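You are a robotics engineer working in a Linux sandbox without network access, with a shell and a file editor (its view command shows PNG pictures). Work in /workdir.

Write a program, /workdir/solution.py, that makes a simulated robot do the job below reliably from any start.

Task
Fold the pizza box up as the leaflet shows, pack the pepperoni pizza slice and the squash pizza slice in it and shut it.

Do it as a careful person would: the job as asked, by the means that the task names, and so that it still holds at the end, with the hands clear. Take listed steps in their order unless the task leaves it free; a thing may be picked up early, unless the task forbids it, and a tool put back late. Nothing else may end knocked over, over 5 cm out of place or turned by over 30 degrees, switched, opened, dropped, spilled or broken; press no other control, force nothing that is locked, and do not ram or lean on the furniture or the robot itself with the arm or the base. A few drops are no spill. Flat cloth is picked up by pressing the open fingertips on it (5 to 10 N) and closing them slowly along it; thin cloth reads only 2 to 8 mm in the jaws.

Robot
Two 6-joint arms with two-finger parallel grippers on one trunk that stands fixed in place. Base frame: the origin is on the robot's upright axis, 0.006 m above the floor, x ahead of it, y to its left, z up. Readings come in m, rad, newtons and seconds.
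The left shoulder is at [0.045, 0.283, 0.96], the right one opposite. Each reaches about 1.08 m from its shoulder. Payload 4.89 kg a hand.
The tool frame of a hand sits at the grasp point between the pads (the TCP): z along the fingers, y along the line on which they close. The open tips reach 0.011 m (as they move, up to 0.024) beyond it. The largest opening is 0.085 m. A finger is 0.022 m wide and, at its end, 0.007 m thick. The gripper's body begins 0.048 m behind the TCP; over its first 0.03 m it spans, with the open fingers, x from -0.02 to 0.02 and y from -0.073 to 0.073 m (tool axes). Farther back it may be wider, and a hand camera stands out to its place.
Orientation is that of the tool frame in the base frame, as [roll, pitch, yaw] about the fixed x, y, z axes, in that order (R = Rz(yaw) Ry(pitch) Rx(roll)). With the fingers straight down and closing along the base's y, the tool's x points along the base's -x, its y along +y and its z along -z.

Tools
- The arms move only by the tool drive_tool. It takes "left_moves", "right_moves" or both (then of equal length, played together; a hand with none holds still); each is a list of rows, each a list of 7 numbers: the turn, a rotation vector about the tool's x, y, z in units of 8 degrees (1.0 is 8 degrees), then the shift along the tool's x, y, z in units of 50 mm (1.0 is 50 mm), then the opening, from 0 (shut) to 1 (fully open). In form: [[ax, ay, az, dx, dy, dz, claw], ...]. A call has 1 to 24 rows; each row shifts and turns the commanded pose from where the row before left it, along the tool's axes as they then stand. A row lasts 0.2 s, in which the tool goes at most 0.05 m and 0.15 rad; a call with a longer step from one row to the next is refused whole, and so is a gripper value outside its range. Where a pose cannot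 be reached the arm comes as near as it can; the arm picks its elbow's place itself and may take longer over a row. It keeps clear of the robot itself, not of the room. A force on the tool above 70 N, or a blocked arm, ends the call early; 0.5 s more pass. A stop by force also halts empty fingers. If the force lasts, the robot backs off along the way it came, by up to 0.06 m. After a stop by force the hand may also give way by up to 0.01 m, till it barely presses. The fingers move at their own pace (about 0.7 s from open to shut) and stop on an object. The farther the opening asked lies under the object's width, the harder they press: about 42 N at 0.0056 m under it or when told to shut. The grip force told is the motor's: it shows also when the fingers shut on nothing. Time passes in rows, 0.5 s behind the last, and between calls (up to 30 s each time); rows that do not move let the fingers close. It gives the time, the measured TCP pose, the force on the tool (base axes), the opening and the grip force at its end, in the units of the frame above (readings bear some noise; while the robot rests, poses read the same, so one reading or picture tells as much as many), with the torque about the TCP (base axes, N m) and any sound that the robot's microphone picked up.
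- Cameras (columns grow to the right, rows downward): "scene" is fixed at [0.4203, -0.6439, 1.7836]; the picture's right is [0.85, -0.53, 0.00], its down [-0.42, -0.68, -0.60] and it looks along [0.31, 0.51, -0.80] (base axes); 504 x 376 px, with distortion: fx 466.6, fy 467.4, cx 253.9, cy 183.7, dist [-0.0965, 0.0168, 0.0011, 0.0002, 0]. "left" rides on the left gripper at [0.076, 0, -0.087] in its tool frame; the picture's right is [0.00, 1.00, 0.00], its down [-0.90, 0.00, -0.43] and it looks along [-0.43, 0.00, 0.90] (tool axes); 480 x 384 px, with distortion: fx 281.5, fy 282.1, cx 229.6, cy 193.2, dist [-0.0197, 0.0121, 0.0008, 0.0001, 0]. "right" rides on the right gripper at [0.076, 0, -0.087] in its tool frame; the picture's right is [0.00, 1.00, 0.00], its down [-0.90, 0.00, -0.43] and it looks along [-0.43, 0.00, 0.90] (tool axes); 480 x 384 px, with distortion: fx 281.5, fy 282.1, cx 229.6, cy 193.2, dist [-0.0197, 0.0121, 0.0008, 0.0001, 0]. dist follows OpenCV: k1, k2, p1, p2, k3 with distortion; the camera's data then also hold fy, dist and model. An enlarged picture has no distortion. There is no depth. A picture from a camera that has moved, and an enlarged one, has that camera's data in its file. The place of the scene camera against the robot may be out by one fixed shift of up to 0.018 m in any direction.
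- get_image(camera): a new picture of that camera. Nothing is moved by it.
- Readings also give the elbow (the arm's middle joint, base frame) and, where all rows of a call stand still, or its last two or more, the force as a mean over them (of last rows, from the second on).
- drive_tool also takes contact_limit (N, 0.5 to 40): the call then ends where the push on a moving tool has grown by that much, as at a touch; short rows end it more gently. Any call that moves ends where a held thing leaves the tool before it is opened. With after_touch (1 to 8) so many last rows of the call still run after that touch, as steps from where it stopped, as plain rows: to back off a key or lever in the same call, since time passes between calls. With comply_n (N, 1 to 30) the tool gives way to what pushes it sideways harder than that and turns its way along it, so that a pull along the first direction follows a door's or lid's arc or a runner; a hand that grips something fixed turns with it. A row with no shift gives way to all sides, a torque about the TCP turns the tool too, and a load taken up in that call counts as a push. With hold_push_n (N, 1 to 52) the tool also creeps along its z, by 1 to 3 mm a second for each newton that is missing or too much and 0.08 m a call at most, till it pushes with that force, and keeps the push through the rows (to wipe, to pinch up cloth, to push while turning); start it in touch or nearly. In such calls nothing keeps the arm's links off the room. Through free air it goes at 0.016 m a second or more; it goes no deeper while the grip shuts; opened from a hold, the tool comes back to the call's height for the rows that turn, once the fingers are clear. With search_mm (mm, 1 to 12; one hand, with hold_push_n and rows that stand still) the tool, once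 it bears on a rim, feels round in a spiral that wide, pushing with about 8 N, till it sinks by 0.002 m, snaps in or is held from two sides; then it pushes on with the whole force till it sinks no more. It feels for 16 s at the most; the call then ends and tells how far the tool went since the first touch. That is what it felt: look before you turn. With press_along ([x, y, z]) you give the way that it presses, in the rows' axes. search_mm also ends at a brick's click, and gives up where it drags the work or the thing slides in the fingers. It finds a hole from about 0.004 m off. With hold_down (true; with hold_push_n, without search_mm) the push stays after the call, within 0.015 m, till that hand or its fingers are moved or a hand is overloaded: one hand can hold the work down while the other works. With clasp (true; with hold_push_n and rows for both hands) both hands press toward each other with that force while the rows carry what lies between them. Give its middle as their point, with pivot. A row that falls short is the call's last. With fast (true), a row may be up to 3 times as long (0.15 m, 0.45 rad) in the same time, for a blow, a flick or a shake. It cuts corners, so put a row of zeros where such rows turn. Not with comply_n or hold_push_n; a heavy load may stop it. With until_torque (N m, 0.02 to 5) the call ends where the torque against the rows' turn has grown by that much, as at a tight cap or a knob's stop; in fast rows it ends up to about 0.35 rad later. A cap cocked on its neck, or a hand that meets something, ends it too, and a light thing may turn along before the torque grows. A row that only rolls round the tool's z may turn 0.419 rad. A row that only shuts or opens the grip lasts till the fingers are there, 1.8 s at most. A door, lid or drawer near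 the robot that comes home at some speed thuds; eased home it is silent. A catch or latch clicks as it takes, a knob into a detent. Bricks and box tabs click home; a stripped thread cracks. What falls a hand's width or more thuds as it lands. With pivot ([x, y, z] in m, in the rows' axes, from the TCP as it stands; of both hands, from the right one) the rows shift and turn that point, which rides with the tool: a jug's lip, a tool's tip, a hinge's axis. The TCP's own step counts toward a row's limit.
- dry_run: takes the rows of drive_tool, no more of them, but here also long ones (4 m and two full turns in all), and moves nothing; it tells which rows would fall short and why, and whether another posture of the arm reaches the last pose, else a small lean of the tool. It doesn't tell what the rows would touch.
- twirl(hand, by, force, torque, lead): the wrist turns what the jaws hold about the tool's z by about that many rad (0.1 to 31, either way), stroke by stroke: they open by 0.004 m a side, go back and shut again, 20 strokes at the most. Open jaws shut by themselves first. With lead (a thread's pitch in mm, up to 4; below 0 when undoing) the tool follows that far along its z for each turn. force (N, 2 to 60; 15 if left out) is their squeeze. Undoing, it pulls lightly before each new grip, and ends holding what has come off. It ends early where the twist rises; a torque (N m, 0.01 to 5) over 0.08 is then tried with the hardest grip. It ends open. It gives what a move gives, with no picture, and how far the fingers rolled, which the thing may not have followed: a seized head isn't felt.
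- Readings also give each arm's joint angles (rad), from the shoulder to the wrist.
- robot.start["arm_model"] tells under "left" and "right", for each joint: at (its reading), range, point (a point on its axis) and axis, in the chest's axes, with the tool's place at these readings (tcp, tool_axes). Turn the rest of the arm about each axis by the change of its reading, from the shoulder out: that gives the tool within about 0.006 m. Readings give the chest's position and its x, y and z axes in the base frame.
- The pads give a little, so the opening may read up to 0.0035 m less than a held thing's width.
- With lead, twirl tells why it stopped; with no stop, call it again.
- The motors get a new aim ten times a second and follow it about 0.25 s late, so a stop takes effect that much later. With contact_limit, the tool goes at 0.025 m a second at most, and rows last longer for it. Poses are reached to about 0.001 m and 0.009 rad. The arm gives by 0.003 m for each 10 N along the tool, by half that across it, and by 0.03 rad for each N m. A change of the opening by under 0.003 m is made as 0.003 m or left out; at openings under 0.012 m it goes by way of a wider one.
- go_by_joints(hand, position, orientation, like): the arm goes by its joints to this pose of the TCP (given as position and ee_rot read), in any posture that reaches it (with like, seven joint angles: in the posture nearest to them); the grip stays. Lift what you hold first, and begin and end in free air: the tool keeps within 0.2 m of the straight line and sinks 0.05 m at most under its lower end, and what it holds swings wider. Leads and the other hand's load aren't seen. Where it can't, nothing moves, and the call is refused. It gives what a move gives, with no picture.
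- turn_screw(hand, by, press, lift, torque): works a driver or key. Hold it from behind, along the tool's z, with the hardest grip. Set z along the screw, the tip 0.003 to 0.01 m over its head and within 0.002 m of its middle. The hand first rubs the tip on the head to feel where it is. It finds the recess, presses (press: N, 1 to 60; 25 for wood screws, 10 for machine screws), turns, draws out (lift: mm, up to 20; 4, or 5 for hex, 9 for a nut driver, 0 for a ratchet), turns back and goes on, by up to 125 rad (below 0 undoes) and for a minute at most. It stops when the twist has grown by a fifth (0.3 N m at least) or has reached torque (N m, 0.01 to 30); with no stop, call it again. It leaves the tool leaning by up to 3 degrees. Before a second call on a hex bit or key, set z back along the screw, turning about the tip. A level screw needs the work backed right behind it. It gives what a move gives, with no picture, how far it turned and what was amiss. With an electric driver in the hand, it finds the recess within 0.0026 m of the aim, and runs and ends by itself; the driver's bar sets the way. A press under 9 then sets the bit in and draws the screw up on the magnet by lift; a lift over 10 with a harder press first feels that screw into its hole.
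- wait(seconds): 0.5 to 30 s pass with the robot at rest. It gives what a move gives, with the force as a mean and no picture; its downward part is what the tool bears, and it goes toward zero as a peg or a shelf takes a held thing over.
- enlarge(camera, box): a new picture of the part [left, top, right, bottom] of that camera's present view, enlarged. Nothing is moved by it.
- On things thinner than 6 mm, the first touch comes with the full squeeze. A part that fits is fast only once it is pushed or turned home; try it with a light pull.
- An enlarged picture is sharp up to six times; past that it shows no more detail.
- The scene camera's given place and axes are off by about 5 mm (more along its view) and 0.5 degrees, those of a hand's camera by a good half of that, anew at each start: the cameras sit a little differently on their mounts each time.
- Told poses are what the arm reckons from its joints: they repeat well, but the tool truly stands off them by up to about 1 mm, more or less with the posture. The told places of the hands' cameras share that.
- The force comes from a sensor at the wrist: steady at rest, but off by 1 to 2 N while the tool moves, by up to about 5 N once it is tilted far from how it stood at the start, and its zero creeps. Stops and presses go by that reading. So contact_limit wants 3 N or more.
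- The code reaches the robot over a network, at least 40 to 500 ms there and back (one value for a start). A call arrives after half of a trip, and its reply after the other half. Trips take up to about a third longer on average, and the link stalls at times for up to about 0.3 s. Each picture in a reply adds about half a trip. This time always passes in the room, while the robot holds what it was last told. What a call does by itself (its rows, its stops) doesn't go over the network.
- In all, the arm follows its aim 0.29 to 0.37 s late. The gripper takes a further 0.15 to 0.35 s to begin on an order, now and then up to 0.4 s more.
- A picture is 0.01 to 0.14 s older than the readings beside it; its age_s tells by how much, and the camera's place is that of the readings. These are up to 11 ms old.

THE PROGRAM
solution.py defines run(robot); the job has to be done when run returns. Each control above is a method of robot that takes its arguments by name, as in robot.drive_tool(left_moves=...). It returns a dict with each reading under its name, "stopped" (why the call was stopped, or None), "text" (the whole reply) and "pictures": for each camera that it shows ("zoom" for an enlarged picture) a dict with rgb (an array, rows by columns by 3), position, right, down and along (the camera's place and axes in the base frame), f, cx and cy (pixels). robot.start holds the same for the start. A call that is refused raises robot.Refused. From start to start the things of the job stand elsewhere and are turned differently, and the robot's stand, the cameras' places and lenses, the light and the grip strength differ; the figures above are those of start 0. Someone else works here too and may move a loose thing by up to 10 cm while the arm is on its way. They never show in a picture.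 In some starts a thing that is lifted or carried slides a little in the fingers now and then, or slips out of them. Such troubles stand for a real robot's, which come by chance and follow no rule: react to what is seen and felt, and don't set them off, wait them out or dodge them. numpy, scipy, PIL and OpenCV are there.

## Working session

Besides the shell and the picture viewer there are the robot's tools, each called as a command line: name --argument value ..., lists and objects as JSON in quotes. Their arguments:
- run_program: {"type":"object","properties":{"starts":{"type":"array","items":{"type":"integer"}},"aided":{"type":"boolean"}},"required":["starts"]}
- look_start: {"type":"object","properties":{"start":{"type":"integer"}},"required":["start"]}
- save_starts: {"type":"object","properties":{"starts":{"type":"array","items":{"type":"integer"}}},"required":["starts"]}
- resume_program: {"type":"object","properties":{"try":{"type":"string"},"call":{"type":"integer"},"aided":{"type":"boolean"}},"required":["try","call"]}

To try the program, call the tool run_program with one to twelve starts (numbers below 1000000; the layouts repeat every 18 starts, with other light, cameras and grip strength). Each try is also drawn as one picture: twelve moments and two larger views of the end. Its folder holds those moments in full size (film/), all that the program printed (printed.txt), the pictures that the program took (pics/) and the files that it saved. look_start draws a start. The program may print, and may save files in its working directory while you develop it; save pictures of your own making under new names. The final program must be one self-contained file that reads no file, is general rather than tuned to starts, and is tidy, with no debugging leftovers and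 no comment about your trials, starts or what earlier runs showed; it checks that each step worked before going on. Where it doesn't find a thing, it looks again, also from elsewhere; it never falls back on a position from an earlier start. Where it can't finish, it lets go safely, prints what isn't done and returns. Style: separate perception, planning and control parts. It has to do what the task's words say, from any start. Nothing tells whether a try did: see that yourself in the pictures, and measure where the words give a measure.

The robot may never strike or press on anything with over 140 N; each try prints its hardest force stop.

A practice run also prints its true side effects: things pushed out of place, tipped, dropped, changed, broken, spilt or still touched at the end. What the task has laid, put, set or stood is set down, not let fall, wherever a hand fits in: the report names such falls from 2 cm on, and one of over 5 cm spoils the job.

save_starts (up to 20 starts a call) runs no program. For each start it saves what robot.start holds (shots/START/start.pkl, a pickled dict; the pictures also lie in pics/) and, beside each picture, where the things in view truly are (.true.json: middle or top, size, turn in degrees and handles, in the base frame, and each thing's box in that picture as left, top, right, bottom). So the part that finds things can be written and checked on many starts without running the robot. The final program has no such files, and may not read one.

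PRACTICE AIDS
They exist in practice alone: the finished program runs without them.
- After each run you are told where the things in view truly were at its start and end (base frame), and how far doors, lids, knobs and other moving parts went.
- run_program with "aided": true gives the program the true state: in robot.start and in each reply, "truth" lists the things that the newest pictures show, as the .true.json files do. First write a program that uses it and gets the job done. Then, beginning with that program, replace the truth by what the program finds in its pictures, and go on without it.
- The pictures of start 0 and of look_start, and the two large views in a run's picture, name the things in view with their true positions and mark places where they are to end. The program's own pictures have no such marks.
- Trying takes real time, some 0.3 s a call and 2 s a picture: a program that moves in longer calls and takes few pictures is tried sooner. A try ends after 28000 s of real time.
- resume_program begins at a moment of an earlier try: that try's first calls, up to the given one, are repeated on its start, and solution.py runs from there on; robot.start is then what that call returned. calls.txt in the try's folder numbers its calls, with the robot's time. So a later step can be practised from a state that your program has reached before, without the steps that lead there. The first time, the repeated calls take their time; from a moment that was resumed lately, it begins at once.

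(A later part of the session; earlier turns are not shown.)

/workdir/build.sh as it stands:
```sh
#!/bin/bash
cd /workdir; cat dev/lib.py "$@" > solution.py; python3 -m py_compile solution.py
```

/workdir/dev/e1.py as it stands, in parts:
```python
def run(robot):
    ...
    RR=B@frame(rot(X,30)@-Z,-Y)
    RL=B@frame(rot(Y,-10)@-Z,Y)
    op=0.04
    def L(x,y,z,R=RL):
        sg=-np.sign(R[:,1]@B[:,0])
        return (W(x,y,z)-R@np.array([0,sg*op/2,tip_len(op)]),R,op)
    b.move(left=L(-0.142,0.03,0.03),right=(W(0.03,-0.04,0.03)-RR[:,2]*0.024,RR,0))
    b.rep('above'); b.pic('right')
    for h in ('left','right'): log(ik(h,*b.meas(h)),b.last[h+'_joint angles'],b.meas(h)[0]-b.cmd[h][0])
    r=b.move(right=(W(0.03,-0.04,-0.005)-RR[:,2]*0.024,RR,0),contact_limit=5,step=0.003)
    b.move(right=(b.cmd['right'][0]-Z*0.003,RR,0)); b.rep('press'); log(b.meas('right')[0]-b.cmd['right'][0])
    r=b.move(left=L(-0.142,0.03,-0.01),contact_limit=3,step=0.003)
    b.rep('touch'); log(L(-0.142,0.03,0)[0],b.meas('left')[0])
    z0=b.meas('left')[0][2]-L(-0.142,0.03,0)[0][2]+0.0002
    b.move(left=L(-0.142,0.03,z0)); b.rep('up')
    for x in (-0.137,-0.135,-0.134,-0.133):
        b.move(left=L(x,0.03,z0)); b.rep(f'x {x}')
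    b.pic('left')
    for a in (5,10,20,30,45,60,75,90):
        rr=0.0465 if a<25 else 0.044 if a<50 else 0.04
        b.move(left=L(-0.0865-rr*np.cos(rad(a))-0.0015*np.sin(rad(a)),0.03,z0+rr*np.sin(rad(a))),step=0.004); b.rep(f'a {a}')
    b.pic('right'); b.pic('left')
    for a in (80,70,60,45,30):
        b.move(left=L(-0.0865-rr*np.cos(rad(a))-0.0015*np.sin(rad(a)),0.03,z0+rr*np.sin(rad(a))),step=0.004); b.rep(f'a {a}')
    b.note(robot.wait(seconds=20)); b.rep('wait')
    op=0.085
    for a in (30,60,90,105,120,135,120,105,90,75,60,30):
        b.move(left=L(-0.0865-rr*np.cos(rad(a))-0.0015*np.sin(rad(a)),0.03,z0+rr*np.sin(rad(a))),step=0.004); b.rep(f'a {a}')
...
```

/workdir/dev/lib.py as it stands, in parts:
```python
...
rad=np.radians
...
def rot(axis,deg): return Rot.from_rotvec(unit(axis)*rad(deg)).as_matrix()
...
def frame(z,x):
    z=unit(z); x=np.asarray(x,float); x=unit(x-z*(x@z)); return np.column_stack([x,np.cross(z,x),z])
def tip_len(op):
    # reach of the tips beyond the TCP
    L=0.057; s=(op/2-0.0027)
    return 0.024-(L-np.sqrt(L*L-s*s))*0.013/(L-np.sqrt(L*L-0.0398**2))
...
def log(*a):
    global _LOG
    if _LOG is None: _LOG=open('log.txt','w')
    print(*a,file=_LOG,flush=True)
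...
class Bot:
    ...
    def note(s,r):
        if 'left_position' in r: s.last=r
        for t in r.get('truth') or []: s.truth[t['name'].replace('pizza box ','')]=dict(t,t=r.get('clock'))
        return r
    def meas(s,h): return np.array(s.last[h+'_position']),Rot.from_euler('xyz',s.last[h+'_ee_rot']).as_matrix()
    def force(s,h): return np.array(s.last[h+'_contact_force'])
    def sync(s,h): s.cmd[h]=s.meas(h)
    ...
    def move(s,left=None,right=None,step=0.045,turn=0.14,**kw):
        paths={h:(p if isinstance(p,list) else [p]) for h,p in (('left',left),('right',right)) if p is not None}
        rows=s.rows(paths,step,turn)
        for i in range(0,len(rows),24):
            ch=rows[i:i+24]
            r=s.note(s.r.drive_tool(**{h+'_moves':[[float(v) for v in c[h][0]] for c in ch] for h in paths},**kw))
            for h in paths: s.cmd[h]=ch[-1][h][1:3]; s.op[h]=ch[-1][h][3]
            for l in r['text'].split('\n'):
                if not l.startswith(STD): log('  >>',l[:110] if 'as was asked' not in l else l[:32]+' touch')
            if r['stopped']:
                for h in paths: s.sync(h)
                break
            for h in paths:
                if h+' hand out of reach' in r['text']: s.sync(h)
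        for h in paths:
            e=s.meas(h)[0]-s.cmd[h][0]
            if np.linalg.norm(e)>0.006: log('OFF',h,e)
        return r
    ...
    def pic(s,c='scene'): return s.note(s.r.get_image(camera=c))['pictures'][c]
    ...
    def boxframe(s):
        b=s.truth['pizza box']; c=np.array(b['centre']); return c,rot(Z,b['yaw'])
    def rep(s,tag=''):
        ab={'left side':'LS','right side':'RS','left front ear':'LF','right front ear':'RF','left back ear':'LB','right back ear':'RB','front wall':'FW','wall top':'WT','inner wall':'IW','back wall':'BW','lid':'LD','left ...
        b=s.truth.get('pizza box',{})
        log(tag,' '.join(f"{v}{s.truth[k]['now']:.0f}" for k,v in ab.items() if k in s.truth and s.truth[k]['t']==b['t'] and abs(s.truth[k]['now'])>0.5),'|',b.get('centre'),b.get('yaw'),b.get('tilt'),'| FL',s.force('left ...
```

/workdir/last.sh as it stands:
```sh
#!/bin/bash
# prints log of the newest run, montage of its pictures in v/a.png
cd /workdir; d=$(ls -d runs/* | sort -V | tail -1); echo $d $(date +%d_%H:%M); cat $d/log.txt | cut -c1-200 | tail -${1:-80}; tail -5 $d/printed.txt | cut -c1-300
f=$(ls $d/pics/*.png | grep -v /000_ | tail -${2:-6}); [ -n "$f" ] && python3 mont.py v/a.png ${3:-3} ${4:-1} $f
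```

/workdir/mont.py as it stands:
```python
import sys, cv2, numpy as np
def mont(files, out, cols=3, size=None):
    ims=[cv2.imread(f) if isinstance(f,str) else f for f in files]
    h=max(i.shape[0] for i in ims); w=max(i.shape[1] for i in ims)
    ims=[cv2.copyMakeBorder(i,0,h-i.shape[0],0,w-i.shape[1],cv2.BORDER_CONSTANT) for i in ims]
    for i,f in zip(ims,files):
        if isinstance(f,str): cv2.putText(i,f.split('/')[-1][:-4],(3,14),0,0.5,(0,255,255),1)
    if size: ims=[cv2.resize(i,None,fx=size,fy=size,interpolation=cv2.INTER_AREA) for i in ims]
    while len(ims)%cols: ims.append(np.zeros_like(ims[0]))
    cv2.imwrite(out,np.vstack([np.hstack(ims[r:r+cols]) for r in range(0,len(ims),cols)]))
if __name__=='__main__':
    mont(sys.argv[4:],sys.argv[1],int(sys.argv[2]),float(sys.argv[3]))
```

```bash
cd /workdir; python3 - <<'E'
s=open('dev/e1.py').read()
l="    b.move(right=(b.cmd['right'][0]-Z*0.003,RR,0)); b.rep('press'); log(b.meas('right')[0]-b.cmd['right'][0])\n"
s=s.replace(l,"")
s=s.replace("    z0=b.meas",l.replace('0.003','0.006')+"    z0=b.meas")
s=s.replace("    for h in ('left','right'): log(ik","    #")
s=s.replace("-0.134,-0.133)","-0.134,-0.133,-0.132)").replace("rr=0.0465","rr=0.0455")
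open('dev/e1.py','w').write(s)
s=open('dev/lib.py').read()
s=s.replace("                for h in paths: s.sync(h)\n                break","                for h in ('left','right'): s.sync(h)\n                break")
open('dev/lib.py','w').write(s)
E
./build.sh dev/e1.py
```

```text
(no output)
```

run_program --starts '[6]' --aided true

```text
start 6: the program ran to its end; ended at 95 s after 42 calls; force stops 0; side effects: pizza box is still touched; picture: runs/005_start6/film.png
truly, at the start (base frame, m): pizza box middle [0.752, 0.1, 0.734], turned -1.0 degrees; pepperoni pizza slice middle [0.839, -0.316, 0.752], turned 46.0 degrees; pizza box inside top [0.752, 0.102, 0.736], turned -1.0 degrees; squash pizza slice middle [0.771, -0.242, 0.752], turned 39.0 degrees; pizza box left side middle [0.641, 0.102, 0.734], turned to 0.0 degrees (shut 90.0, open 0.0); pizza box left back ear middle [0.643, 0.217, 0.734], turned to 0.0 degrees (shut 90.0, open 0.0); pizza box left front ear middle [0.64, -0.016, 0.734], turned to -0.0 degrees (shut 90.0, open 0.0); pizza box back wall middle [0.753, 0.216, 0.734], turned to -0.0 degrees (shut 90.0, open 0.0); pizza box front wall middle [0.75, -0.015, 0.734], turned to -0.0 degrees (shut 90.0, open 0.0); pizza box left lid wing middle [0.654, 0.331, 0.734], turned to 0.0 degrees (shut 90.0, open 0.0); pizza box wall top middle [0.75, -0.043, 0.734], turned to -0.0 degrees (shut 90.0, open 0.0); pizza box inner wall middle [0.749, -0.07, 0.734], turned to 0.0 degrees (shut 90.0, open 0.0); serving board middle [0.805, -0.279, 0.738], turned 42.0 degrees; pizza box lid middle [0.755, 0.327, 0.734], turned to 0.0 degrees (shut 90.0, open 0.0); pizza box right side middle [0.862, 0.099, 0.734], turned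 to 0.0 degrees (shut 90.0, open 0.0)
truly, at the end (base frame, m): pizza box middle [0.753, 0.1, 0.734], turned -1.0 degrees; pepperoni pizza slice middle [0.839, -0.316, 0.752], turned 46.0 degrees; pizza box inside top [0.753, 0.102, 0.736], turned -1.0 degrees; squash pizza slice middle [0.771, -0.242, 0.752], turned 39.0 degrees; pizza box left side middle [0.642, 0.102, 0.735], turned to 1.1 degrees (shut 90.0, open 0.0); pizza box front wall middle [0.751, -0.015, 0.734], turned to 0.0 degrees (shut 90.0, open 0.0); pizza box left back ear middle [0.644, 0.217, 0.735], turned to 0.0 degrees (shut 90.0, open 0.0); pizza box right side middle [0.864, 0.099, 0.734], turned to 0.0 degrees (shut 90.0, open 0.0); pizza box wall top middle [0.751, -0.043, 0.734], turned to -0.0 degrees (shut 90.0, open 0.0); pizza box right front ear middle [0.862, -0.019, 0.734], turned to 0.0 degrees (shut 90.0, open 0.0); pizza box inner wall middle [0.75, -0.07, 0.734], turned to -0.0 degrees (shut 90.0, open 0.0); pizza box back wall middle [0.755, 0.216, 0.734], turned to 0.0 degrees (shut 90.0, open 0.0); pizza box left front ear middle [0.641, -0.015, 0.735], turned to 0.0 degrees (shut 90.0, open 0.0); pizza box right back ear middle [0.865, 0.214, 0.734], turned to 0.0 degrees (shut 90.0, open 0.0); pizza box left lid wing middle [0.656, 0.331, 0.734], turned to 0.0 degrees (shut 90.0, open 0.0); pizza box lid middle [0.756, 0.327, 0.734], turned to -0.0 degrees (shut 90.0, open 0.0)
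truly, parts that move: pizza box left side turns from 90 (shut) to 0 (open) degrees: 0 at the start, 0 to 1.2 on the way, 1.1 at the end; pizza box left back ear turns from 90 (shut) to 0 (open) degrees: 0 at the start, 0 to 0 on the way, 0 at the end; pizza box left front ear turns from 90 (shut) to 0 (open) degrees: -0 at the start, -0 to -0 on the way, 0 at the end; pizza box back wall turns from 90 (shut) to 0 (open) degrees: -0 at the start, -0 to -0 on the way, 0 at the end; pizza box front wall turns from 90 (shut) to 0 (open) degrees: -0 at the start, -0 to -0 on the way, 0 at the end; pizza box left lid wing turns from 90 (shut) to 0 (open) degrees: 0 at the start, 0 to 0 on the way, 0 at the end; pizza box wall top turns from 90 (shut) to 0 (open) degrees: -0 at the start, -0 to -0 on the way, -0 at the end; pizza box inner wall turns from 90 (shut) to 0 (open) degrees: 0 at the start, 0 to 0 on the way, -0 at the end
```

```bash
cd /workdir; ./last.sh
```

```text
runs/005_start6 03_21:56
above  | [0.752, 0.1, 0.734] -1.0 0 | FL [-0.5 -0.3  0.3] FR [-0.9  1.6 -0.7]
  >> stopped in row 11 (right hand):  touch
  >> stopped in row 13 (left hand): t touch
touch  | [0.752, 0.1, 0.734] -1.0 0 | FL [ 0.1 -0.2  0.9] FR [-0.2  0.7  0. ]
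[0.6264 0.1322 0.759 ] [0.6262 0.1325 0.7588]
press  | [0.752, 0.1, 0.734] -1.0 0 | FL [-0.1  0.   0.4] FR [-3.5  0.2 10.5]
[ 0.     -0.0001  0.0056]
up  | [0.752, 0.1, 0.734] -1.0 0 | FL [-0.2 -0.3  0.3] FR [-3.3  0.  10.3]
x -0.137  | [0.752, 0.1, 0.734] -1.0 0 | FL [-0.6  0.   0.1] FR [-3.2  0.2 10.3]
x -0.135  | [0.752, 0.1, 0.734] -1.0 0 | FL [-0.5 -0.1 -0.1] FR [-3.3  0.2 10.4]
x -0.134  | [0.752, 0.1, 0.734] -1.0 0 | FL [-0.3  0.2  0.1] FR [-3.3  0.1 10.5]
x -0.133  | [0.752, 0.1, 0.734] -1.0 0 | FL [-2.   0.8 -0.1] FR [-2.2  0.5  9.8]
x -0.132  | [0.753, 0.1, 0.734] -1.0 0 | FL [-3.6  1.4  0.1] FR [-0.8  0.2  9.6]
a 5 LS1 | [0.753, 0.1, 0.734] -1.0 0 | FL [-0.4  0.  -0.2] FR [-0.8  0.3  9.5]
a 10 LS1 | [0.753, 0.1, 0.734] -1.0 0 | FL [-0.3 -0.1 -0.3] FR [-0.8  0.5  9.6]
a 20 LS1 | [0.753, 0.1, 0.734] -1.0 0 | FL [-0.2  0.3  0.2] FR [-1.   0.7  9.5]
a 30 LS1 | [0.753, 0.1, 0.734] -1.0 0 | FL [-0.3  0.1  0. ] FR [-0.9  0.5  9.6]
a 45 LS1 | [0.753, 0.1, 0.734] -1.0 0 | FL [-0.3  0.2  0. ] FR [-0.9  0.5  9.4]
a 60 LS1 | [0.753, 0.1, 0.734] -1.0 0 | FL [-0.3  0.5  0. ] FR [-1.3  0.5 10. ]
a 75 LS1 | [0.753, 0.1, 0.734] -1.0 0 | FL [-0.5  0.3 -0.1] FR [-1.1  0.5  9.7]
a 90 LS1 | [0.753, 0.1, 0.734] -1.0 0 | FL [-0.4 -0.1  0. ] FR [-0.9  0.6  9.5]
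a 80 LS1 | [0.753, 0.1, 0.734] -1.0 0 | FL [-0.1  0.2  0. ] FR [-0.7  0.5  9.6]
a 70 LS1 | [0.753, 0.1, 0.734] -1.0 0 | FL [-0.2 -0.2  0.3] FR [-0.7  0.4  9.7]
a 60 LS1 | [0.753, 0.1, 0.734] -1.0 0 | FL [ 0.  -0.1  0.2] FR [-0.7  0.4  9.4]
a 45 LS1 | [0.753, 0.1, 0.734] -1.0 0 | FL [ 0.  -0.1  0.4] FR [-0.7  0.5  9.5]
a 30 LS1 | [0.753, 0.1, 0.734] -1.0 0 | FL [-0.1  0.2  0.4] FR [-0.8  0.4  9.7]
wait LS1 | [0.753, 0.1, 0.734] -1.0 0 | FL [-0.2 -0.1  0.5] FR [-0.7  0.5  9.5]
a 30 LS1 | [0.753, 0.1, 0.734] -1.0 0 | FL [-0.9 -0.2  0.2] FR [-1.   0.4  9.5]
a 60 LS1 | [0.753, 0.1, 0.734] -1.0 0 | FL [-0.4  0.  -0.1] FR [-0.3  0.3  9.3]
a 90 LS1 | [0.753, 0.1, 0.734] -1.0 0 | FL [-0.4 -0.3  0.4] FR [-0.5  0.8  9.2]
a 105 LS1 | [0.753, 0.1, 0.734] -1.0 0 | FL [-0.4 -0.1 -0.2] FR [-0.6  0.6  9.6]
a 120 LS1 | [0.753, 0.1, 0.734] -1.0 0 | FL [-0.5 -0.3  0.1] FR [-0.4  0.7  9.2]
a 135 LS1 | [0.753, 0.1, 0.734] -1.0 0 | FL [-0.6 -0.4  0.2] FR [-0.7  0.5  9.6]
a 120 LS1 | [0.753, 0.1, 0.734] -1.0 0 | FL [ 0.  -0.3  0. ] FR [-0.5  0.5  9.6]
a 105 LS1 | [0.753, 0.1, 0.734] -1.0 0 | FL [ 0.4 -0.2  0. ] FR [-0.2  0.7  9. ]
a 90 LS1 | [0.753, 0.1, 0.734] -1.0 0 | FL [ 0.1 -0.1  0.3] FR [-0.4  0.6  9.4]
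a 75 LS1 | [0.753, 0.1, 0.734] -1.0 0 | FL [ 0.2 -0.2  0.5] FR [-0.6  0.6  9.3]
a 60 LS1 | [0.753, 0.1, 0.734] -1.0 0 | FL [0.  0.2 0.1] FR [-0.4  0.6  9.3]
a 30 LS1 | [0.753, 0.1, 0.734] -1.0 0 | FL [ 0.  -0.1  0.1] FR [-0.6  0.4  9.5]
wait LS1 | [0.753, 0.1, 0.734] -1.0 0 | FL [-0.4 -0.2  0.4] FR [-0.3  0.6  9.5]
```

View /workdir/v/a.png

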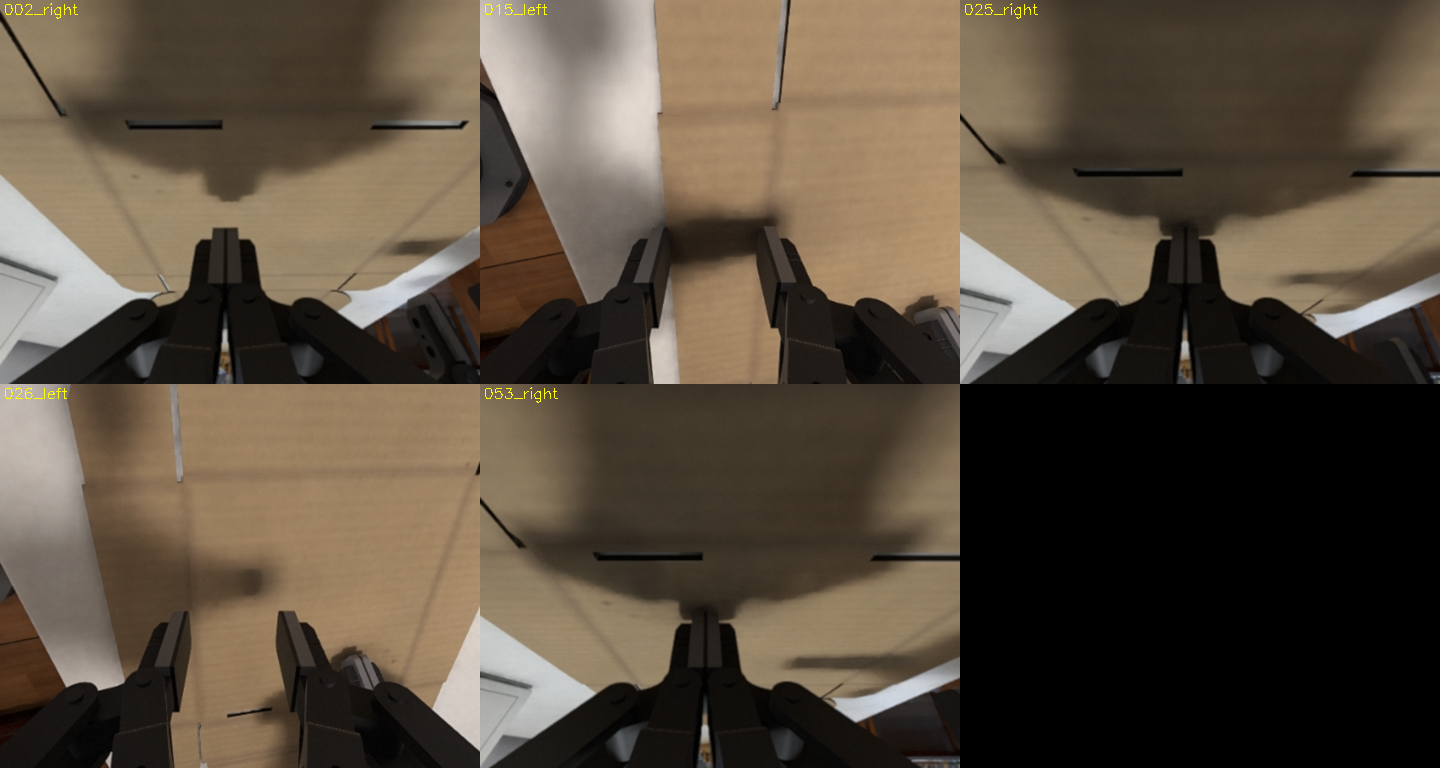

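```bash
cd /workdir; cat > dev/e1.py <<'E'
def run(robot):
    b=Bot(robot); b.scene=robot.start['pictures']['scene']
    c,B=b.boxframe(); W=lambda x,y,z:c+B@np.array([x,y,z])
    RR=B@frame(rot(X,35)@-Z,-Y)
    RL=B@frame(rot(Y,-5)@-Z,Y)
    op=0.06
    def L(x,y,z,R=RL):
        sg=-np.sign(R[:,1]@B[:,0])
        return (W(x,y,z)-R@np.array([0,sg*op/2,tip_len(op)]),R,op)
    b.move(left=L(-0.142,0.0,0.02),right=(W(0.04,0.01,0.02)-RR[:,2]*0.024,RR,0))
    r=b.move(left=L(-0.142,0.0,-0.01),contact_limit=3,step=0.003)
    b.rep('touch'); log(L(-0.142,0.0,0)[0],b.meas('left')[0])
    b.move(right=(W(0.04,0.01,0.001)-RR[:,2]*0.024,RR,0),step=0.005)
    z0=b.meas('left')[0][2]-L(-0.142,0.0,0)[0][2]+0.0001
    b.move(left=L(-0.142,0.0,z0)); b.rep('up')
    for x in (-0.134,-0.132,-0.131,-0.130):
        b.move(left=L(x,0.0,z0)); b.rep(f'x {x}')
    b.note(robot.enlarge(camera='left',box=[110,200,210,280]))
    def A(a,rr): return L(-0.0865-rr*np.cos(rad(a))-0.0015*np.sin(rad(a)),0.0,z0+rr*np.sin(rad(a)))
    for a in (1,2,4,7,10,15,20,30,45,60,75,90):
        rr=0.0435 if a<25 else 0.042 if a<50 else 0.04
        b.move(left=A(a,rr),step=0.004); b.rep(f'a {a}')
        if a>8 and b.truth['left side']['now']<4: return
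    b.pic('left')
    for a in (80,70,60,45,30):
        b.move(left=A(a,rr),step=0.004); b.rep(f'a {a}')
    b.note(robot.wait(seconds=10)); b.rep('wait')
    for a in (60,90,105,120,135,120,105,90,75,60):
        b.move(left=A(a,rr),step=0.004); b.rep(f'a {a}')
    b.note(robot.wait(seconds=10)); b.rep('wait')
    b.pic('left')
E
./build.sh dev/e1.py
```

```text
(no output)
```

run_program --starts '[6]' --aided true

```text
start 6: the program ran to its end; ended at 18 s after 14 calls; force stops 0; side effects: pizza box is still touched; picture: runs/006_start6/film.png
truly, at the start (base frame, m): pizza box middle [0.752, 0.1, 0.734], turned -1.0 degrees; pepperoni pizza slice middle [0.839, -0.316, 0.752], turned 46.0 degrees; pizza box inside top [0.752, 0.102, 0.736], turned -1.0 degrees; squash pizza slice middle [0.771, -0.242, 0.752], turned 39.0 degrees; pizza box left side middle [0.641, 0.102, 0.734], turned to 0.0 degrees (shut 90.0, open 0.0); pizza box left back ear middle [0.643, 0.217, 0.734], turned to 0.0 degrees (shut 90.0, open 0.0); pizza box left front ear middle [0.64, -0.016, 0.734], turned to -0.0 degrees (shut 90.0, open 0.0); pizza box back wall middle [0.753, 0.216, 0.734], turned to -0.0 degrees (shut 90.0, open 0.0); pizza box front wall middle [0.75, -0.015, 0.734], turned to -0.0 degrees (shut 90.0, open 0.0); pizza box left lid wing middle [0.654, 0.331, 0.734], turned to 0.0 degrees (shut 90.0, open 0.0); pizza box wall top middle [0.75, -0.043, 0.734], turned to -0.0 degrees (shut 90.0, open 0.0); pizza box inner wall middle [0.749, -0.07, 0.734], turned to 0.0 degrees (shut 90.0, open 0.0); serving board middle [0.805, -0.279, 0.738], turned 42.0 degrees; pizza box lid middle [0.755, 0.327, 0.734], turned to 0.0 degrees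 (shut 90.0, open 0.0); pizza box right side middle [0.862, 0.099, 0.734], turned to 0.0 degrees (shut 90.0, open 0.0)
truly, at the end (base frame, m): pizza box middle [0.752, 0.1, 0.734], turned -1.0 degrees; pepperoni pizza slice middle [0.839, -0.316, 0.752], turned 46.0 degrees; pizza box inside top [0.752, 0.102, 0.736], turned -1.0 degrees; squash pizza slice middle [0.771, -0.242, 0.752], turned 39.0 degrees; pizza box left side middle [0.642, 0.102, 0.734], turned to -0.0 degrees (shut 90.0, open 0.0); pizza box right side middle [0.863, 0.099, 0.734], turned to 0.0 degrees (shut 90.0, open 0.0); pizza box left back ear middle [0.643, 0.217, 0.734], turned to 0.0 degrees (shut 90.0, open 0.0); pizza box left front ear middle [0.64, -0.016, 0.734], turned to 0.0 degrees (shut 90.0, open 0.0); pizza box front wall middle [0.751, -0.016, 0.734], turned to 0.0 degrees (shut 90.0, open 0.0); pizza box back wall middle [0.754, 0.216, 0.734], turned to 0.0 degrees (shut 90.0, open 0.0); pizza box right front ear middle [0.861, -0.019, 0.734], turned to 0.0 degrees (shut 90.0, open 0.0); pizza box right back ear middle [0.864, 0.214, 0.734], turned to 0.0 degrees (shut 90.0, open 0.0); pizza box wall top middle [0.75, -0.043, 0.734], turned to -0.0 degrees (shut 90.0, open 0.0); pizza box inner wall middle [0.75, -0.07, 0.734], turned to -0.0 degrees (shut 90.0, open 0.0); pizza box left lid wing middle [0.655, 0.331, 0.734], turned to 0.0 degrees (shut 90.0, open 0.0); pizza box lid middle [0.755, 0.327, 0.734], turned to -0.0 degrees (shut 90.0, open 0.0)
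truly, parts that move: pizza box left side turns from 90 (shut) to 0 (open) degrees: 0 at the start, 0 to 0 on the way, -0 at the end; pizza box left back ear turns from 90 (shut) to 0 (open) degrees: 0 at the start, 0 to 0 on the way, 0 at the end; pizza box left front ear turns from 90 (shut) to 0 (open) degrees: -0 at the start, -0 to -0 on the way, 0 at the end; pizza box back wall turns from 90 (shut) to 0 (open) degrees: -0 at the start, -0 to -0 on the way, 0 at the end; pizza box front wall turns from 90 (shut) to 0 (open) degrees: -0 at the start, -0 to -0 on the way, 0 at the end; pizza box left lid wing turns from 90 (shut) to 0 (open) degrees: 0 at the start, 0 to 0 on the way, 0 at the end; pizza box wall top turns from 90 (shut) to 0 (open) degrees: -0 at the start, -0 to -0 on the way, -0 at the end; pizza box inner wall turns from 90 (shut) to 0 (open) degrees: 0 at the start, 0 to 0 on the way, -0 at the end
```

```bash
cd /workdir; ./last.sh
```

```text
runs/006_start6 03_21:58
  >> stopped in row 10 (left hand): t touch
touch  | [0.752, 0.1, 0.734] -1.0 0 | FL [-0.1  0.   1.1] FR [-1.3  1.1 -0.9]
[0.6383 0.102  0.755 ] [0.6388 0.102  0.7543]
OFF right [-0.0001 -0.      0.0062]
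up  | [0.752, 0.1, 0.734] -1.0 0 | FL [0.1 0.4 0.5] FR [-5.2  0.6 11.3]
x -0.134  | [0.752, 0.1, 0.734] -1.0 0 | FL [-0.8  0.2  0.5] FR [-5.1  0.6 11.2]
x -0.132  | [0.752, 0.1, 0.734] -1.0 0 | FL [-1.5  0.9  3.5] FR [-3.6  0.5 10.6]
x -0.131  | [0.752, 0.1, 0.734] -1.0 0 | FL [-2.4  1.   4.4] FR [-3.4  0.6 10.5]
x -0.13  | [0.752, 0.1, 0.734] -1.0 0 | FL [-2.6  0.8  3.8] FR [-3.2  0.4 10.6]
a 1  | [0.752, 0.1, 0.734] -1.0 0 | FL [-1.3 -0.5  2.2] FR [-3.6  0.5 10.5]
a 2  | [0.752, 0.1, 0.734] -1.0 0 | FL [-0.2  0.1  2.1] FR [-3.5  0.5 10.7]
a 4  | [0.752, 0.1, 0.734] -1.0 0 | FL [-0.6  0.4  0. ] FR [-3.4  0.5 10.8]
a 7  | [0.752, 0.1, 0.734] -1.0 0 | FL [-0.7  0.2 -0.2] FR [-3.5  0.7 10.8]
a 10  | [0.752, 0.1, 0.734] -1.0 0 | FL [-0.4  0.3 -0.3] FR [-3.5  0.6 10.9]
```

View /workdir/v/a.png

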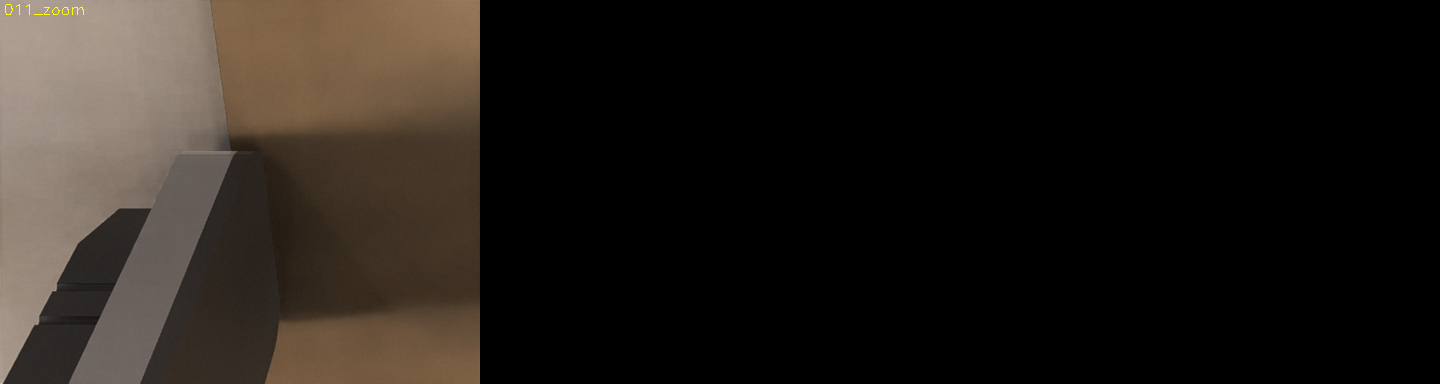

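```bash
cd /workdir; cat > dev/e1.py <<'E'
def run(robot):
    b=Bot(robot); b.scene=robot.start['pictures']['scene']
    c,B=b.boxframe(); W=lambda x,y,z:c+B@np.array([x,y,z])
    RR=B@frame(rot(X,40)@rot(Y,10)@-Z,-Y)
    hold=lambda z:(W(0.05,0.0,z)-RR[:,2]*0.024,RR,0)
    def L(x,y,z):
        return (W(x,y,z)-R@np.array([off[0],off[1],tip_len(op)]),R,op)
    def A(a,rr): return L(-0.0865-rr*np.cos(rad(a))-0.0015*np.sin(rad(a)),0.0,z0+rr*np.sin(rad(a)))
    for name,R,op,off,push in (('back0',frame(-Z,Y),0,(0,0.007),0.0015),('side0',frame(-Z,-X),0,(-0.011,0),0.0015),('pad5',frame(rot(Y,-4)@-Z,Y),0.085,(0,-0.0425),0.0012),('back-4',frame(rot(Y,4)@-Z,Y),0,(0,0.007),0.002)):
        R=B@R; c[:2]=b.boxframe()[0][:2]
        b.move(left=L(-0.142,0.0,0.012),right=hold(0.012))
        r=b.move(left=L(-0.142,0.0,-0.01),contact_limit=3,step=0.002)
        z0=b.meas('left')[0][2]-L(-0.142,0.0,0)[0][2]
        b.rep(f'{name} touch {z0:.4f}')
        b.move(right=hold(0.001),step=0.005)
        f0=b.force('left')
        for x in np.arange(-0.136,-0.128,0.0007):
            b.move(left=L(x,0.0,z0)); b.rep(f"x {x:.4f} {(b.meas('left')[0]-b.cmd['left'][0])*1000}")
            if (f0-b.force('left'))[0]>2.3: break
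        r0=-x-0.0865
        b.note(robot.enlarge(camera='left',box=[180,190,280,270] if op==0 else [80,210,180,290]))
        for a in (1,2,4,7,12):
            b.move(left=A(a,r0),step=0.002); b.rep(f"a {a} {(b.meas('left')[0]-b.cmd['left'][0])*1000}")
        if b.truth['left side']['now']>6: break
    else: return
    b.move(left=A(25,r0),step=0.002); b.rep('25')
    b.move(left=[A(25,0.06),A(2,0.06),A(2,0.035)],step=0.01); b.rep('free')
    b.pic('left')
    for a in (30,45,60,75,90,80,70,60,45,30):
        b.move(left=A(a,0.035),step=0.006); b.rep(f'a {a}')
    b.note(robot.wait(seconds=10)); b.rep('wait')
    for a in (60,90,105,120,135,120,105,90,75,60,45):
        b.move(left=A(a,0.035),step=0.006); b.rep(f'a {a}')
    b.note(robot.wait(seconds=10)); b.rep('wait')
    b.pic('left')
E
./build.sh dev/e1.py
```

```text
(no output)
```

run_program --starts '[6]' --aided true

```text
start 6: the program ran to its end; ended at 77 s after 63 calls; force stops 0; side effects: pizza box is still touched; picture: runs/007_start6/film.png
truly, at the start (base frame, m): pizza box middle [0.752, 0.1, 0.734], turned -1.0 degrees; pepperoni pizza slice middle [0.839, -0.316, 0.752], turned 46.0 degrees; pizza box inside top [0.752, 0.102, 0.736], turned -1.0 degrees; squash pizza slice middle [0.771, -0.242, 0.752], turned 39.0 degrees; pizza box left side middle [0.641, 0.102, 0.734], turned to 0.0 degrees (shut 90.0, open 0.0); pizza box left back ear middle [0.643, 0.217, 0.734], turned to 0.0 degrees (shut 90.0, open 0.0); pizza box left front ear middle [0.64, -0.016, 0.734], turned to -0.0 degrees (shut 90.0, open 0.0); pizza box back wall middle [0.753, 0.216, 0.734], turned to -0.0 degrees (shut 90.0, open 0.0); pizza box front wall middle [0.75, -0.015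, 0.734], turned to -0.0 degrees (shut 90.0, open 0.0); pizza box left lid wing middle [0.654, 0.331, 0.734], turned to 0.0 degrees (shut 90.0, open 0.0); pizza box wall top middle [0.75, -0.043, 0.734], turned to -0.0 degrees (shut 90.0, open 0.0); pizza box inner wall middle [0.749, -0.07, 0.734], turned to 0.0 degrees (shut 90.0, open 0.0); serving board middle [0.805, -0.279, 0.738], turned 42.0 degrees; pizza box lid middle [0.755, 0.327, 0.734], turned to 0.0 degrees (shut 90.0, open 0.0); pizza box right side middle [0.862, 0.099, 0.734], turned to 0.0 degrees (shut 90.0, open 0.0)
truly, at the end (base frame, m): pizza box middle [0.757, 0.1, 0.734], turned -1.0 degrees; pepperoni pizza slice middle [0.839, -0.316, 0.752], turned 46.0 degrees; pizza box inside top [0.757, 0.102, 0.736], turned -1.0 degrees; squash pizza slice middle [0.771, -0.242, 0.752], turned 39.0 degrees; pizza box left side middle [0.646, 0.102, 0.735], turned to 1.0 degrees (shut 90.0, open 0.0); pizza box right side middle [0.868, 0.099, 0.734], turned to 0.0 degrees (shut 90.0, open 0.0); pizza box front wall middle [0.755, -0.015, 0.734], turned to 0.0 degrees (shut 90.0, open 0.0); pizza box right front ear middle [0.866, -0.019, 0.734], turned to 0.0 degrees (shut 90.0, open 0.0); pizza box left back ear middle [0.648, 0.217, 0.735], turned to 0.0 degrees (shut 90.0, open 0.0); pizza box left front ear middle [0.645, -0.015, 0.735], turned to 0.0 degrees (shut 90.0, open 0.0); pizza box wall top middle [0.755, -0.043, 0.734], turned to -0.0 degrees (shut 90.0, open 0.0); pizza box back wall middle [0.759, 0.216, 0.734], turned to 0.0 degrees (shut 90.0, open 0.0); pizza box right back ear middle [0.869, 0.214, 0.734], turned to 0.0 degrees (shut 90.0, open 0.0); pizza box inner wall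 middle [0.754, -0.07, 0.734], turned to -0.0 degrees (shut 90.0, open 0.0); pizza box left lid wing middle [0.66, 0.331, 0.734], turned to 0.0 degrees (shut 90.0, open 0.0); pizza box lid middle [0.761, 0.327, 0.734], turned to -0.0 degrees (shut 90.0, open 0.0)
truly, parts that move: pizza box left side turns from 90 (shut) to 0 (open) degrees: 0 at the start, 0 to 3.7 on the way, 1 at the end; pizza box left back ear turns from 90 (shut) to 0 (open) degrees: 0 at the start, 0 to 0 on the way, 0 at the end; pizza box left front ear turns from 90 (shut) to 0 (open) degrees: -0 at the start, -0 to -0 on the way, 0 at the end; pizza box back wall turns from 90 (shut) to 0 (open) degrees: -0 at the start, -0 to -0 on the way, 0 at the end; pizza box front wall turns from 90 (shut) to 0 (open) degrees: -0 at the start, -0 to -0 on the way, 0 at the end; pizza box left lid wing turns from 90 (shut) to 0 (open) degrees: 0 at the start, 0 to 0 on the way, 0 at the end; pizza box wall top turns from 90 (shut) to 0 (open) degrees: -0 at the start, -0 to -0 on the way, -0 at the end; pizza box inner wall turns from 90 (shut) to 0 (open) degrees: 0 at the start, 0 to 0 on the way, -0 at the end
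```

```bash
cd /workdir; ./last.sh
```

```text
runs/007_start6 03_22:01
  >> stopped in row 10 (left hand): t touch
back0 touch -0.0014  | [0.752, 0.1, 0.734] -1.0 0 | FL [0.2 0.3 0.8] FR [-1.2  1.2 -1.1]
OFF right [0.0001 0.0006 0.0069]
x -0.1360 [-0.9218  0.3043  0.6   ]  | [0.753, 0.1, 0.734] -1.0 0 | FL [-0.3  0.2  0.4] FR [-4.2  1.9 11.5]
x -0.1353 [-0.5217  0.1165 -0.1   ]  | [0.753, 0.1, 0.734] -1.0 0 | FL [-0.7  0.2  1. ] FR [-3.8  2.1 11.3]
x -0.1346 [-0.5216  0.0287  0.2   ]  | [0.753, 0.1, 0.734] -1.0 0 | FL [-0.2  0.2  0.1] FR [-3.9  2.  11.1]
x -0.1339 [-0.3215 -0.159   0.3   ]  | [0.753, 0.1, 0.734] -1.0 0 | FL [ 0.  -0.2 -0.1] FR [-3.8  2.2 11.2]
x -0.1332 [-1.0214 -0.1468  0.3   ]  | [0.753, 0.1, 0.734] -1.0 0 | FL [-0.3 -0.3  0.1] FR [-3.7  1.9 10.9]
x -0.1325 [-0.4212  0.5654  0.1   ]  | [0.753, 0.1, 0.734] -1.0 0 | FL [-1.5  0.5  0.5] FR [-3.5  2.1 10.9]
x -0.1318 [-0.8211  0.4776  0.1   ]  | [0.753, 0.1, 0.734] -1.0 0 | FL [-2.8  0.9 -0.2] FR [-3.5  2.1 10.9]
a 1 [-0.7019  0.3773 -0.6906]  | [0.753, 0.1, 0.734] -1.0 0 | FL [-2.4  0.4 -0.4] FR [-3.2  2.1 10.8]
a 2 [-0.4964  0.3772 -0.4809] LS1 | [0.753, 0.1, 0.734] -1.0 0 | FL [-2.9  0.4 -0.6] FR [-2.7  2.  10.8]
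a 4 [-0.7269  0.3777  0.54  ] LS1 | [0.753, 0.1, 0.734] -1.0 0 | FL [-0.3  0.3 -0.3] FR [-2.9  2.3 10.9]
a 7 [-0.276   0.1803  0.2793] LS1 | [0.753, 0.1, 0.734] -1.0 0 | FL [-0.1  0.  -0.2] FR [-2.9  2.3 10.8]
a 12 [-0.0991 -0.0106 -0.3184] LS1 | [0.753, 0.1, 0.734] -1.0 0 | FL [-0.2  0.2  0.1] FR [-2.9  2.1 10.9]
  >> stopped in row 9 (left hand): th touch
side0 touch -0.0014 LS1 | [0.754, 0.1, 0.734] -1.0 0 | FL [-0.2  0.3  0.7] FR [-1.6  1.7 -1.2]
OFF right [0.0006 0.0001 0.0069]
x -0.1360 [-0.3224  0.2345  0.5   ] LS1 | [0.754, 0.1, 0.734] -1.0 0 | FL [0.  0.2 0.1] FR [-5.7 -0.2 11.9]
x -0.1353 [-0.2223  0.2467  0.1   ] LS1 | [0.754, 0.1, 0.734] -1.0 0 | FL [-0.1 -0.1  0.5] FR [-5.8 -0.2 11.7]
x -0.1346 [-0.4222  0.0589  0.2   ] LS1 | [0.754, 0.1, 0.734] -1.0 0 | FL [-0.1 -0.3  0.2] FR [-5.6  0.3 11.3]
x -0.1339 [-0.5221 -0.2289  0.4   ] LS1 | [0.754, 0.1, 0.734] -1.0 0 | FL [ 0.1  0.1 -0.2] FR [-5.6 -0.2 11.7]
x -0.1332 [-0.822  -0.4166 -0.1   ] LS1 | [0.754, 0.1, 0.734] -1.0 0 | FL [-1.3  0.2  0.8] FR [-5.2 -0.3 11.4]
x -0.1325 [-0.7219  0.3956 -0.1   ] LS1 | [0.754, 0.1, 0.734] -1.0 0 | FL [-2.5  0.6  0.1] FR [-3.7  0.3 11.2]
a 1 [-0.7027 -0.2048 -0.2028] LS1 | [0.754, 0.1, 0.734] -1.0 0 | FL [-2.8  0.3  0. ] FR [-3.4  0.1 11.1]
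a 2 [-0.6975 -0.2048 -0.9054] LS1 | [0.754, 0.1, 0.734] -1.0 0 | FL [-2.8  0.4 -0.2] FR [-3.   0.3 11.1]
a 4 [-0.5293 -0.3043 -0.2088] LS2 | [0.754, 0.1, 0.734] -1.0 0 | FL [-2.9  0.3 -0.2] FR [-3.   0.4 11. ]
a 7 [0.5181 0.1984 0.094 ] LS1 | [0.754, 0.1, 0.734] -1.0 0 | FL [-0.1  0.1 -0.2] FR [-2.8  0.6 10.9]
a 12 [0.2849 0.0077 0.0361] LS1 | [0.754, 0.1, 0.734] -1.0 0 | FL [-0.4  0.2 -0.5] FR [-3.   0.5 10.8]
  >> stopped in row 10 (left hand): t touch
pad5 touch -0.0014 LS1 | [0.755, 0.1, 0.734] -1.0 0 | FL [ 0.2 -0.4  0.9] FR [-1.5  1.1 -1.2]
OFF right [0.0003 0.0004 0.007 ]
x -0.1360 [-0.5435 -0.747   0.6   ] LS1 | [0.755, 0.101, 0.734] -1.0 0 | FL [-0.4 -0.1  0. ] FR [-3.5  2.  10.8]
x -0.1353 [-0.7434 -0.8348  0.3   ] LS1 | [0.755, 0.101, 0.734] -1.0 0 | FL [-1.2  0.4  1.6] FR [-3.5  2.3 10.8]
x -0.1346 [-0.6433 -0.0226  0.7   ] LS1 | [0.755, 0.101, 0.734] -1.0 0 | FL [-0.3  0.2  0.6] FR [-3.3  2.1 10.9]
x -0.1339 [-0.7432 -0.3103  0.3   ] LS1 | [0.755, 0.101, 0.734] -1.0 0 | FL [-0.9  0.3  1.8] FR [-3.6  2.1 10.5]
x -0.1332 [-0.7431 -0.1981  0.4   ] LS1 | [0.755, 0.101, 0.734] -1.0 0 | FL [-0.3  0.4  0.6] FR [-3.4  2.4 10.9]
x -0.1325 [-1.043  -0.3859  0.7   ] LS1 | [0.755, 0.101, 0.734] -1.0 0 | FL [-1.4  0.5  0.3] FR [-3.4  2.  10.5]
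x -0.1318 [-1.5429 -0.5737  0.4   ] LS1 | [0.755, 0.101, 0.734] -1.0 0 | FL [-3.   0.9  1.3] FR [-3.   2.3 10.5]
a 1 [-1.2236 -0.674   0.1094] LS2 | [0.755, 0.1, 0.734] -1.0 0 | FL [-2.7  0.4 -0.7] FR [-2.7  2.  10.4]
a 2 [-1.1181 -0.7741 -0.4809] LS2 | [0.755, 0.1, 0.734] -1.0 0 | FL [-2.7  0.4 -0.6] FR [-2.4  2.1 10.4]
a 4 [-0.9486 -0.6736 -0.26  ] LS4 | [0.755, 0.1, 0.734] -1.0 0 | FL [-3.1  0.3 -1.2] FR [-1.8  2.2 10.1]
a 7 [ 0.0023 -0.571   0.8793] LS1 | [0.756, 0.1, 0.734] -1.0 0 | FL [-0.1 -0.4 -0.1] FR [-1.4  1.6 10.4]
a 12 [-1.0208 -0.5619 -0.3184] LS1 | [0.756, 0.1, 0.734] -1.0 0 | FL [-0.1  0.  -0.1] FR [-1.2  1.5 10.2]
  >> stopped in row 10 (left hand): t touch
back-4 touch -0.0019 LS1 | [0.756, 0.1, 0.734] -1.0 0 | FL [-0.3  0.2  0.9] FR [-1.1  1.7 -1.9]
OFF right [ 0.0003 -0.0003  0.0068]
x -0.1360 [-0.4091  0.4338  0.7   ] LS1 | [0.756, 0.1, 0.734] -1.0 0 | FL [-0.2 -0.1  0.3] FR [-5.4 -0.5 12.2]
x -0.1353 [-0.409  0.446  0.1  ] LS1 | [0.756, 0.1, 0.734] -1.0 0 | FL [-0.4  0.1  0.5] FR [-5.  -0.1 11.9]
x -0.1346 [-0.6089  0.3582  0.3   ] LS1 | [0.756, 0.1, 0.734] -1.0 0 | FL [0.  0.  0.2] FR [-5.1 -0.1 11.6]
x -0.1339 [-0.4088  0.0704  0.6   ] LS1 | [0.756, 0.1, 0.734] -1.0 0 | FL [-0.2  0.1  0.2] FR [-5.  -0.1 11.7]
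x -0.1332 [-0.7087 -0.0174  0.1   ]  | [0.756, 0.1, 0.734] -1.0 0 | FL [-1.8  0.6  1. ] FR [-5.1  0.  11.4]
x -0.1325 [-1.2086 -0.2052  0.2   ]  | [0.756, 0.1, 0.734] -1.0 0 | FL [-2.3  0.9 -0.2] FR [-4.2 -0.1 11.5]
x -0.1318 [-0.6085  0.2071  0.2   ]  | [0.757, 0.1, 0.734] -1.0 0 | FL [-3.8  0.1  0.1] FR [-2.4  0.2 11.4]
a 1 [-0.5892  0.2067 -0.5906]  | [0.757, 0.1, 0.734] -1.0 0 | FL [-3.3  1.3 -0.3] FR [-2.1  0.  11. ]
a 2 [-0.6838  0.2066 -0.6809] LS1 | [0.757, 0.1, 0.734] -1.0 0 | FL [-3.1  1.4 -0.9] FR [-2.1  0.  11. ]
a 4 [-0.6142  0.0072 -0.46  ] LS3 | [0.757, 0.1, 0.734] -1.0 0 | FL [-2.9  0.6 -1.2] FR [-2.2  0.1 11.2]
a 7 [ 0.1367 -0.2902  0.4793] LS1 | [0.757, 0.1, 0.734] -1.0 0 | FL [-0.4  0.6 -0.4] FR [-2.2  0.2 11.4]
a 12 [-0.8865 -0.1811  0.0816] LS1 | [0.757, 0.1, 0.734] -1.0 0 | FL [-0.1 -0.1 -0.2] FR [-2.   0.2 11.1]
```

```bash
cd /workdir; python3 - <<'E'
s=open('dev/e1.py').read()
i=s.index("        f0=b.force"); j=s.index("        if b.truth['left side']")
s=s[:i]+"""        b.move(left=[L(-0.136,0,z0),L(-0.131,0,z0),L(-0.130,0,z0),A(8,0.042),A(20,0.041)]); b.rep('lift')
"""+s[j:]
s=s.replace("b.move(left=A(25,r0),step=0.002)","b.move(left=A(30,0.041),step=0.002)").replace("A(25,0.06)","A(30,0.06)")
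open('dev/e1.py','w').write(s)
E
./build.sh dev/e1.py
```

```text
(no output)
```

run_program --starts '[6]' --aided true

```text
start 6: the program ran to its end; ended at 61 s after 31 calls; force stops 0; side effects: pizza box is still touched; picture: runs/008_start6/film.png
truly, at the start (base frame, m): pizza box middle [0.752, 0.1, 0.734], turned -1.0 degrees; pepperoni pizza slice middle [0.839, -0.316, 0.752], turned 46.0 degrees; pizza box inside top [0.752, 0.102, 0.736], turned -1.0 degrees; squash pizza slice middle [0.771, -0.242, 0.752], turned 39.0 degrees; pizza box left side middle [0.641, 0.102, 0.734], turned to 0.0 degrees (shut 90.0, open 0.0); pizza box left back ear middle [0.643, 0.217, 0.734], turned to 0.0 degrees (shut 90.0, open 0.0); pizza box left front ear middle [0.64, -0.016, 0.734], turned to -0.0 degrees (shut 90.0, open 0.0); pizza box back wall middle [0.753, 0.216, 0.734], turned to -0.0 degrees (shut 90.0, open 0.0); pizza box front wall middle [0.75, -0.015, 0.734], turned to -0.0 degrees (shut 90.0, open 0.0); pizza box left lid wing middle [0.654, 0.331, 0.734], turned to 0.0 degrees (shut 90.0, open 0.0); pizza box wall top middle [0.75, -0.043, 0.734], turned to -0.0 degrees (shut 90.0, open 0.0); pizza box inner wall middle [0.749, -0.07, 0.734], turned to 0.0 degrees (shut 90.0, open 0.0); serving board middle [0.805, -0.279, 0.738], turned 42.0 degrees; pizza box lid middle [0.755, 0.327, 0.734], turned to 0.0 degrees (shut 90.0, open 0.0); pizza box right side middle [0.862, 0.099, 0.734], turned to 0.0 degrees (shut 90.0, open 0.0)
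truly, at the end (base frame, m): pizza box middle [0.755, 0.1, 0.734], turned -1.0 degrees; pepperoni pizza slice middle [0.839, -0.316, 0.752], turned 46.0 degrees; pizza box inside top [0.755, 0.101, 0.736], turned -1.0 degrees; squash pizza slice middle [0.771, -0.242, 0.752], turned 39.0 degrees; pizza box left side middle [0.645, 0.101, 0.734], turned to 0.0 degrees (shut 90.0, open 0.0); pizza box right side middle [0.866, 0.098, 0.735], turned to 1.3 degrees (shut 90.0, open 0.0); pizza box front wall middle [0.754, -0.016, 0.734], turned to 0.1 degrees (shut 90.0, open 0.0); pizza box right front ear middle [0.864, -0.019, 0.735], turned to 0.0 degrees (shut 90.0, open 0.0); pizza box left back ear middle [0.646, 0.216, 0.734], turned to 0.1 degrees (shut 90.0, open 0.0); pizza box left front ear middle [0.643, -0.016, 0.734], turned to 0.0 degrees (shut 90.0, open 0.0); pizza box wall top middle [0.753, -0.043, 0.734], turned to -0.0 degrees (shut 90.0, open 0.0); pizza box back wall middle [0.757, 0.215, 0.734], turned to 0.1 degrees (shut 90.0, open 0.0); pizza box right back ear middle [0.867, 0.213, 0.735], turned to 0.0 degrees (shut 90.0, open 0.0); pizza box inner wall middle [0.753, -0.07, 0.734], turned to -0.0 degrees (shut 90.0, open 0.0); pizza box left lid wing middle [0.658, 0.331, 0.734], turned to -0.0 degrees (shut 90.0, open 0.0); pizza box lid middle [0.758, 0.326, 0.734], turned to -0.1 degrees (shut 90.0, open 0.0)
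truly, parts that move: pizza box left side turns from 90 (shut) to 0 (open) degrees: 0 at the start, 0 to 12.3 on the way, 0 at the end; pizza box left back ear turns from 90 (shut) to 0 (open) degrees: 0 at the start, 0 to 0.1 on the way, 0.1 at the end; pizza box left front ear turns from 90 (shut) to 0 (open) degrees: -0 at the start, -0 to -0 on the way, 0 at the end; pizza box back wall turns from 90 (shut) to 0 (open) degrees: -0 at the start, -0 to 0.7 on the way, 0.1 at the end; pizza box front wall turns from 90 (shut) to 0 (open) degrees: -0 at the start, -0 to 0.2 on the way, 0.1 at the end; pizza box left lid wing turns from 90 (shut) to 0 (open) degrees: 0 at the start, 0 to 0 on the way, -0 at the end; pizza box wall top turns from 90 (shut) to 0 (open) degrees: -0 at the start, -0 to -0 on the way, -0 at the end; pizza box inner wall turns from 90 (shut) to 0 (open) degrees: 0 at the start, 0 to 0 on the way, -0 at the end
```

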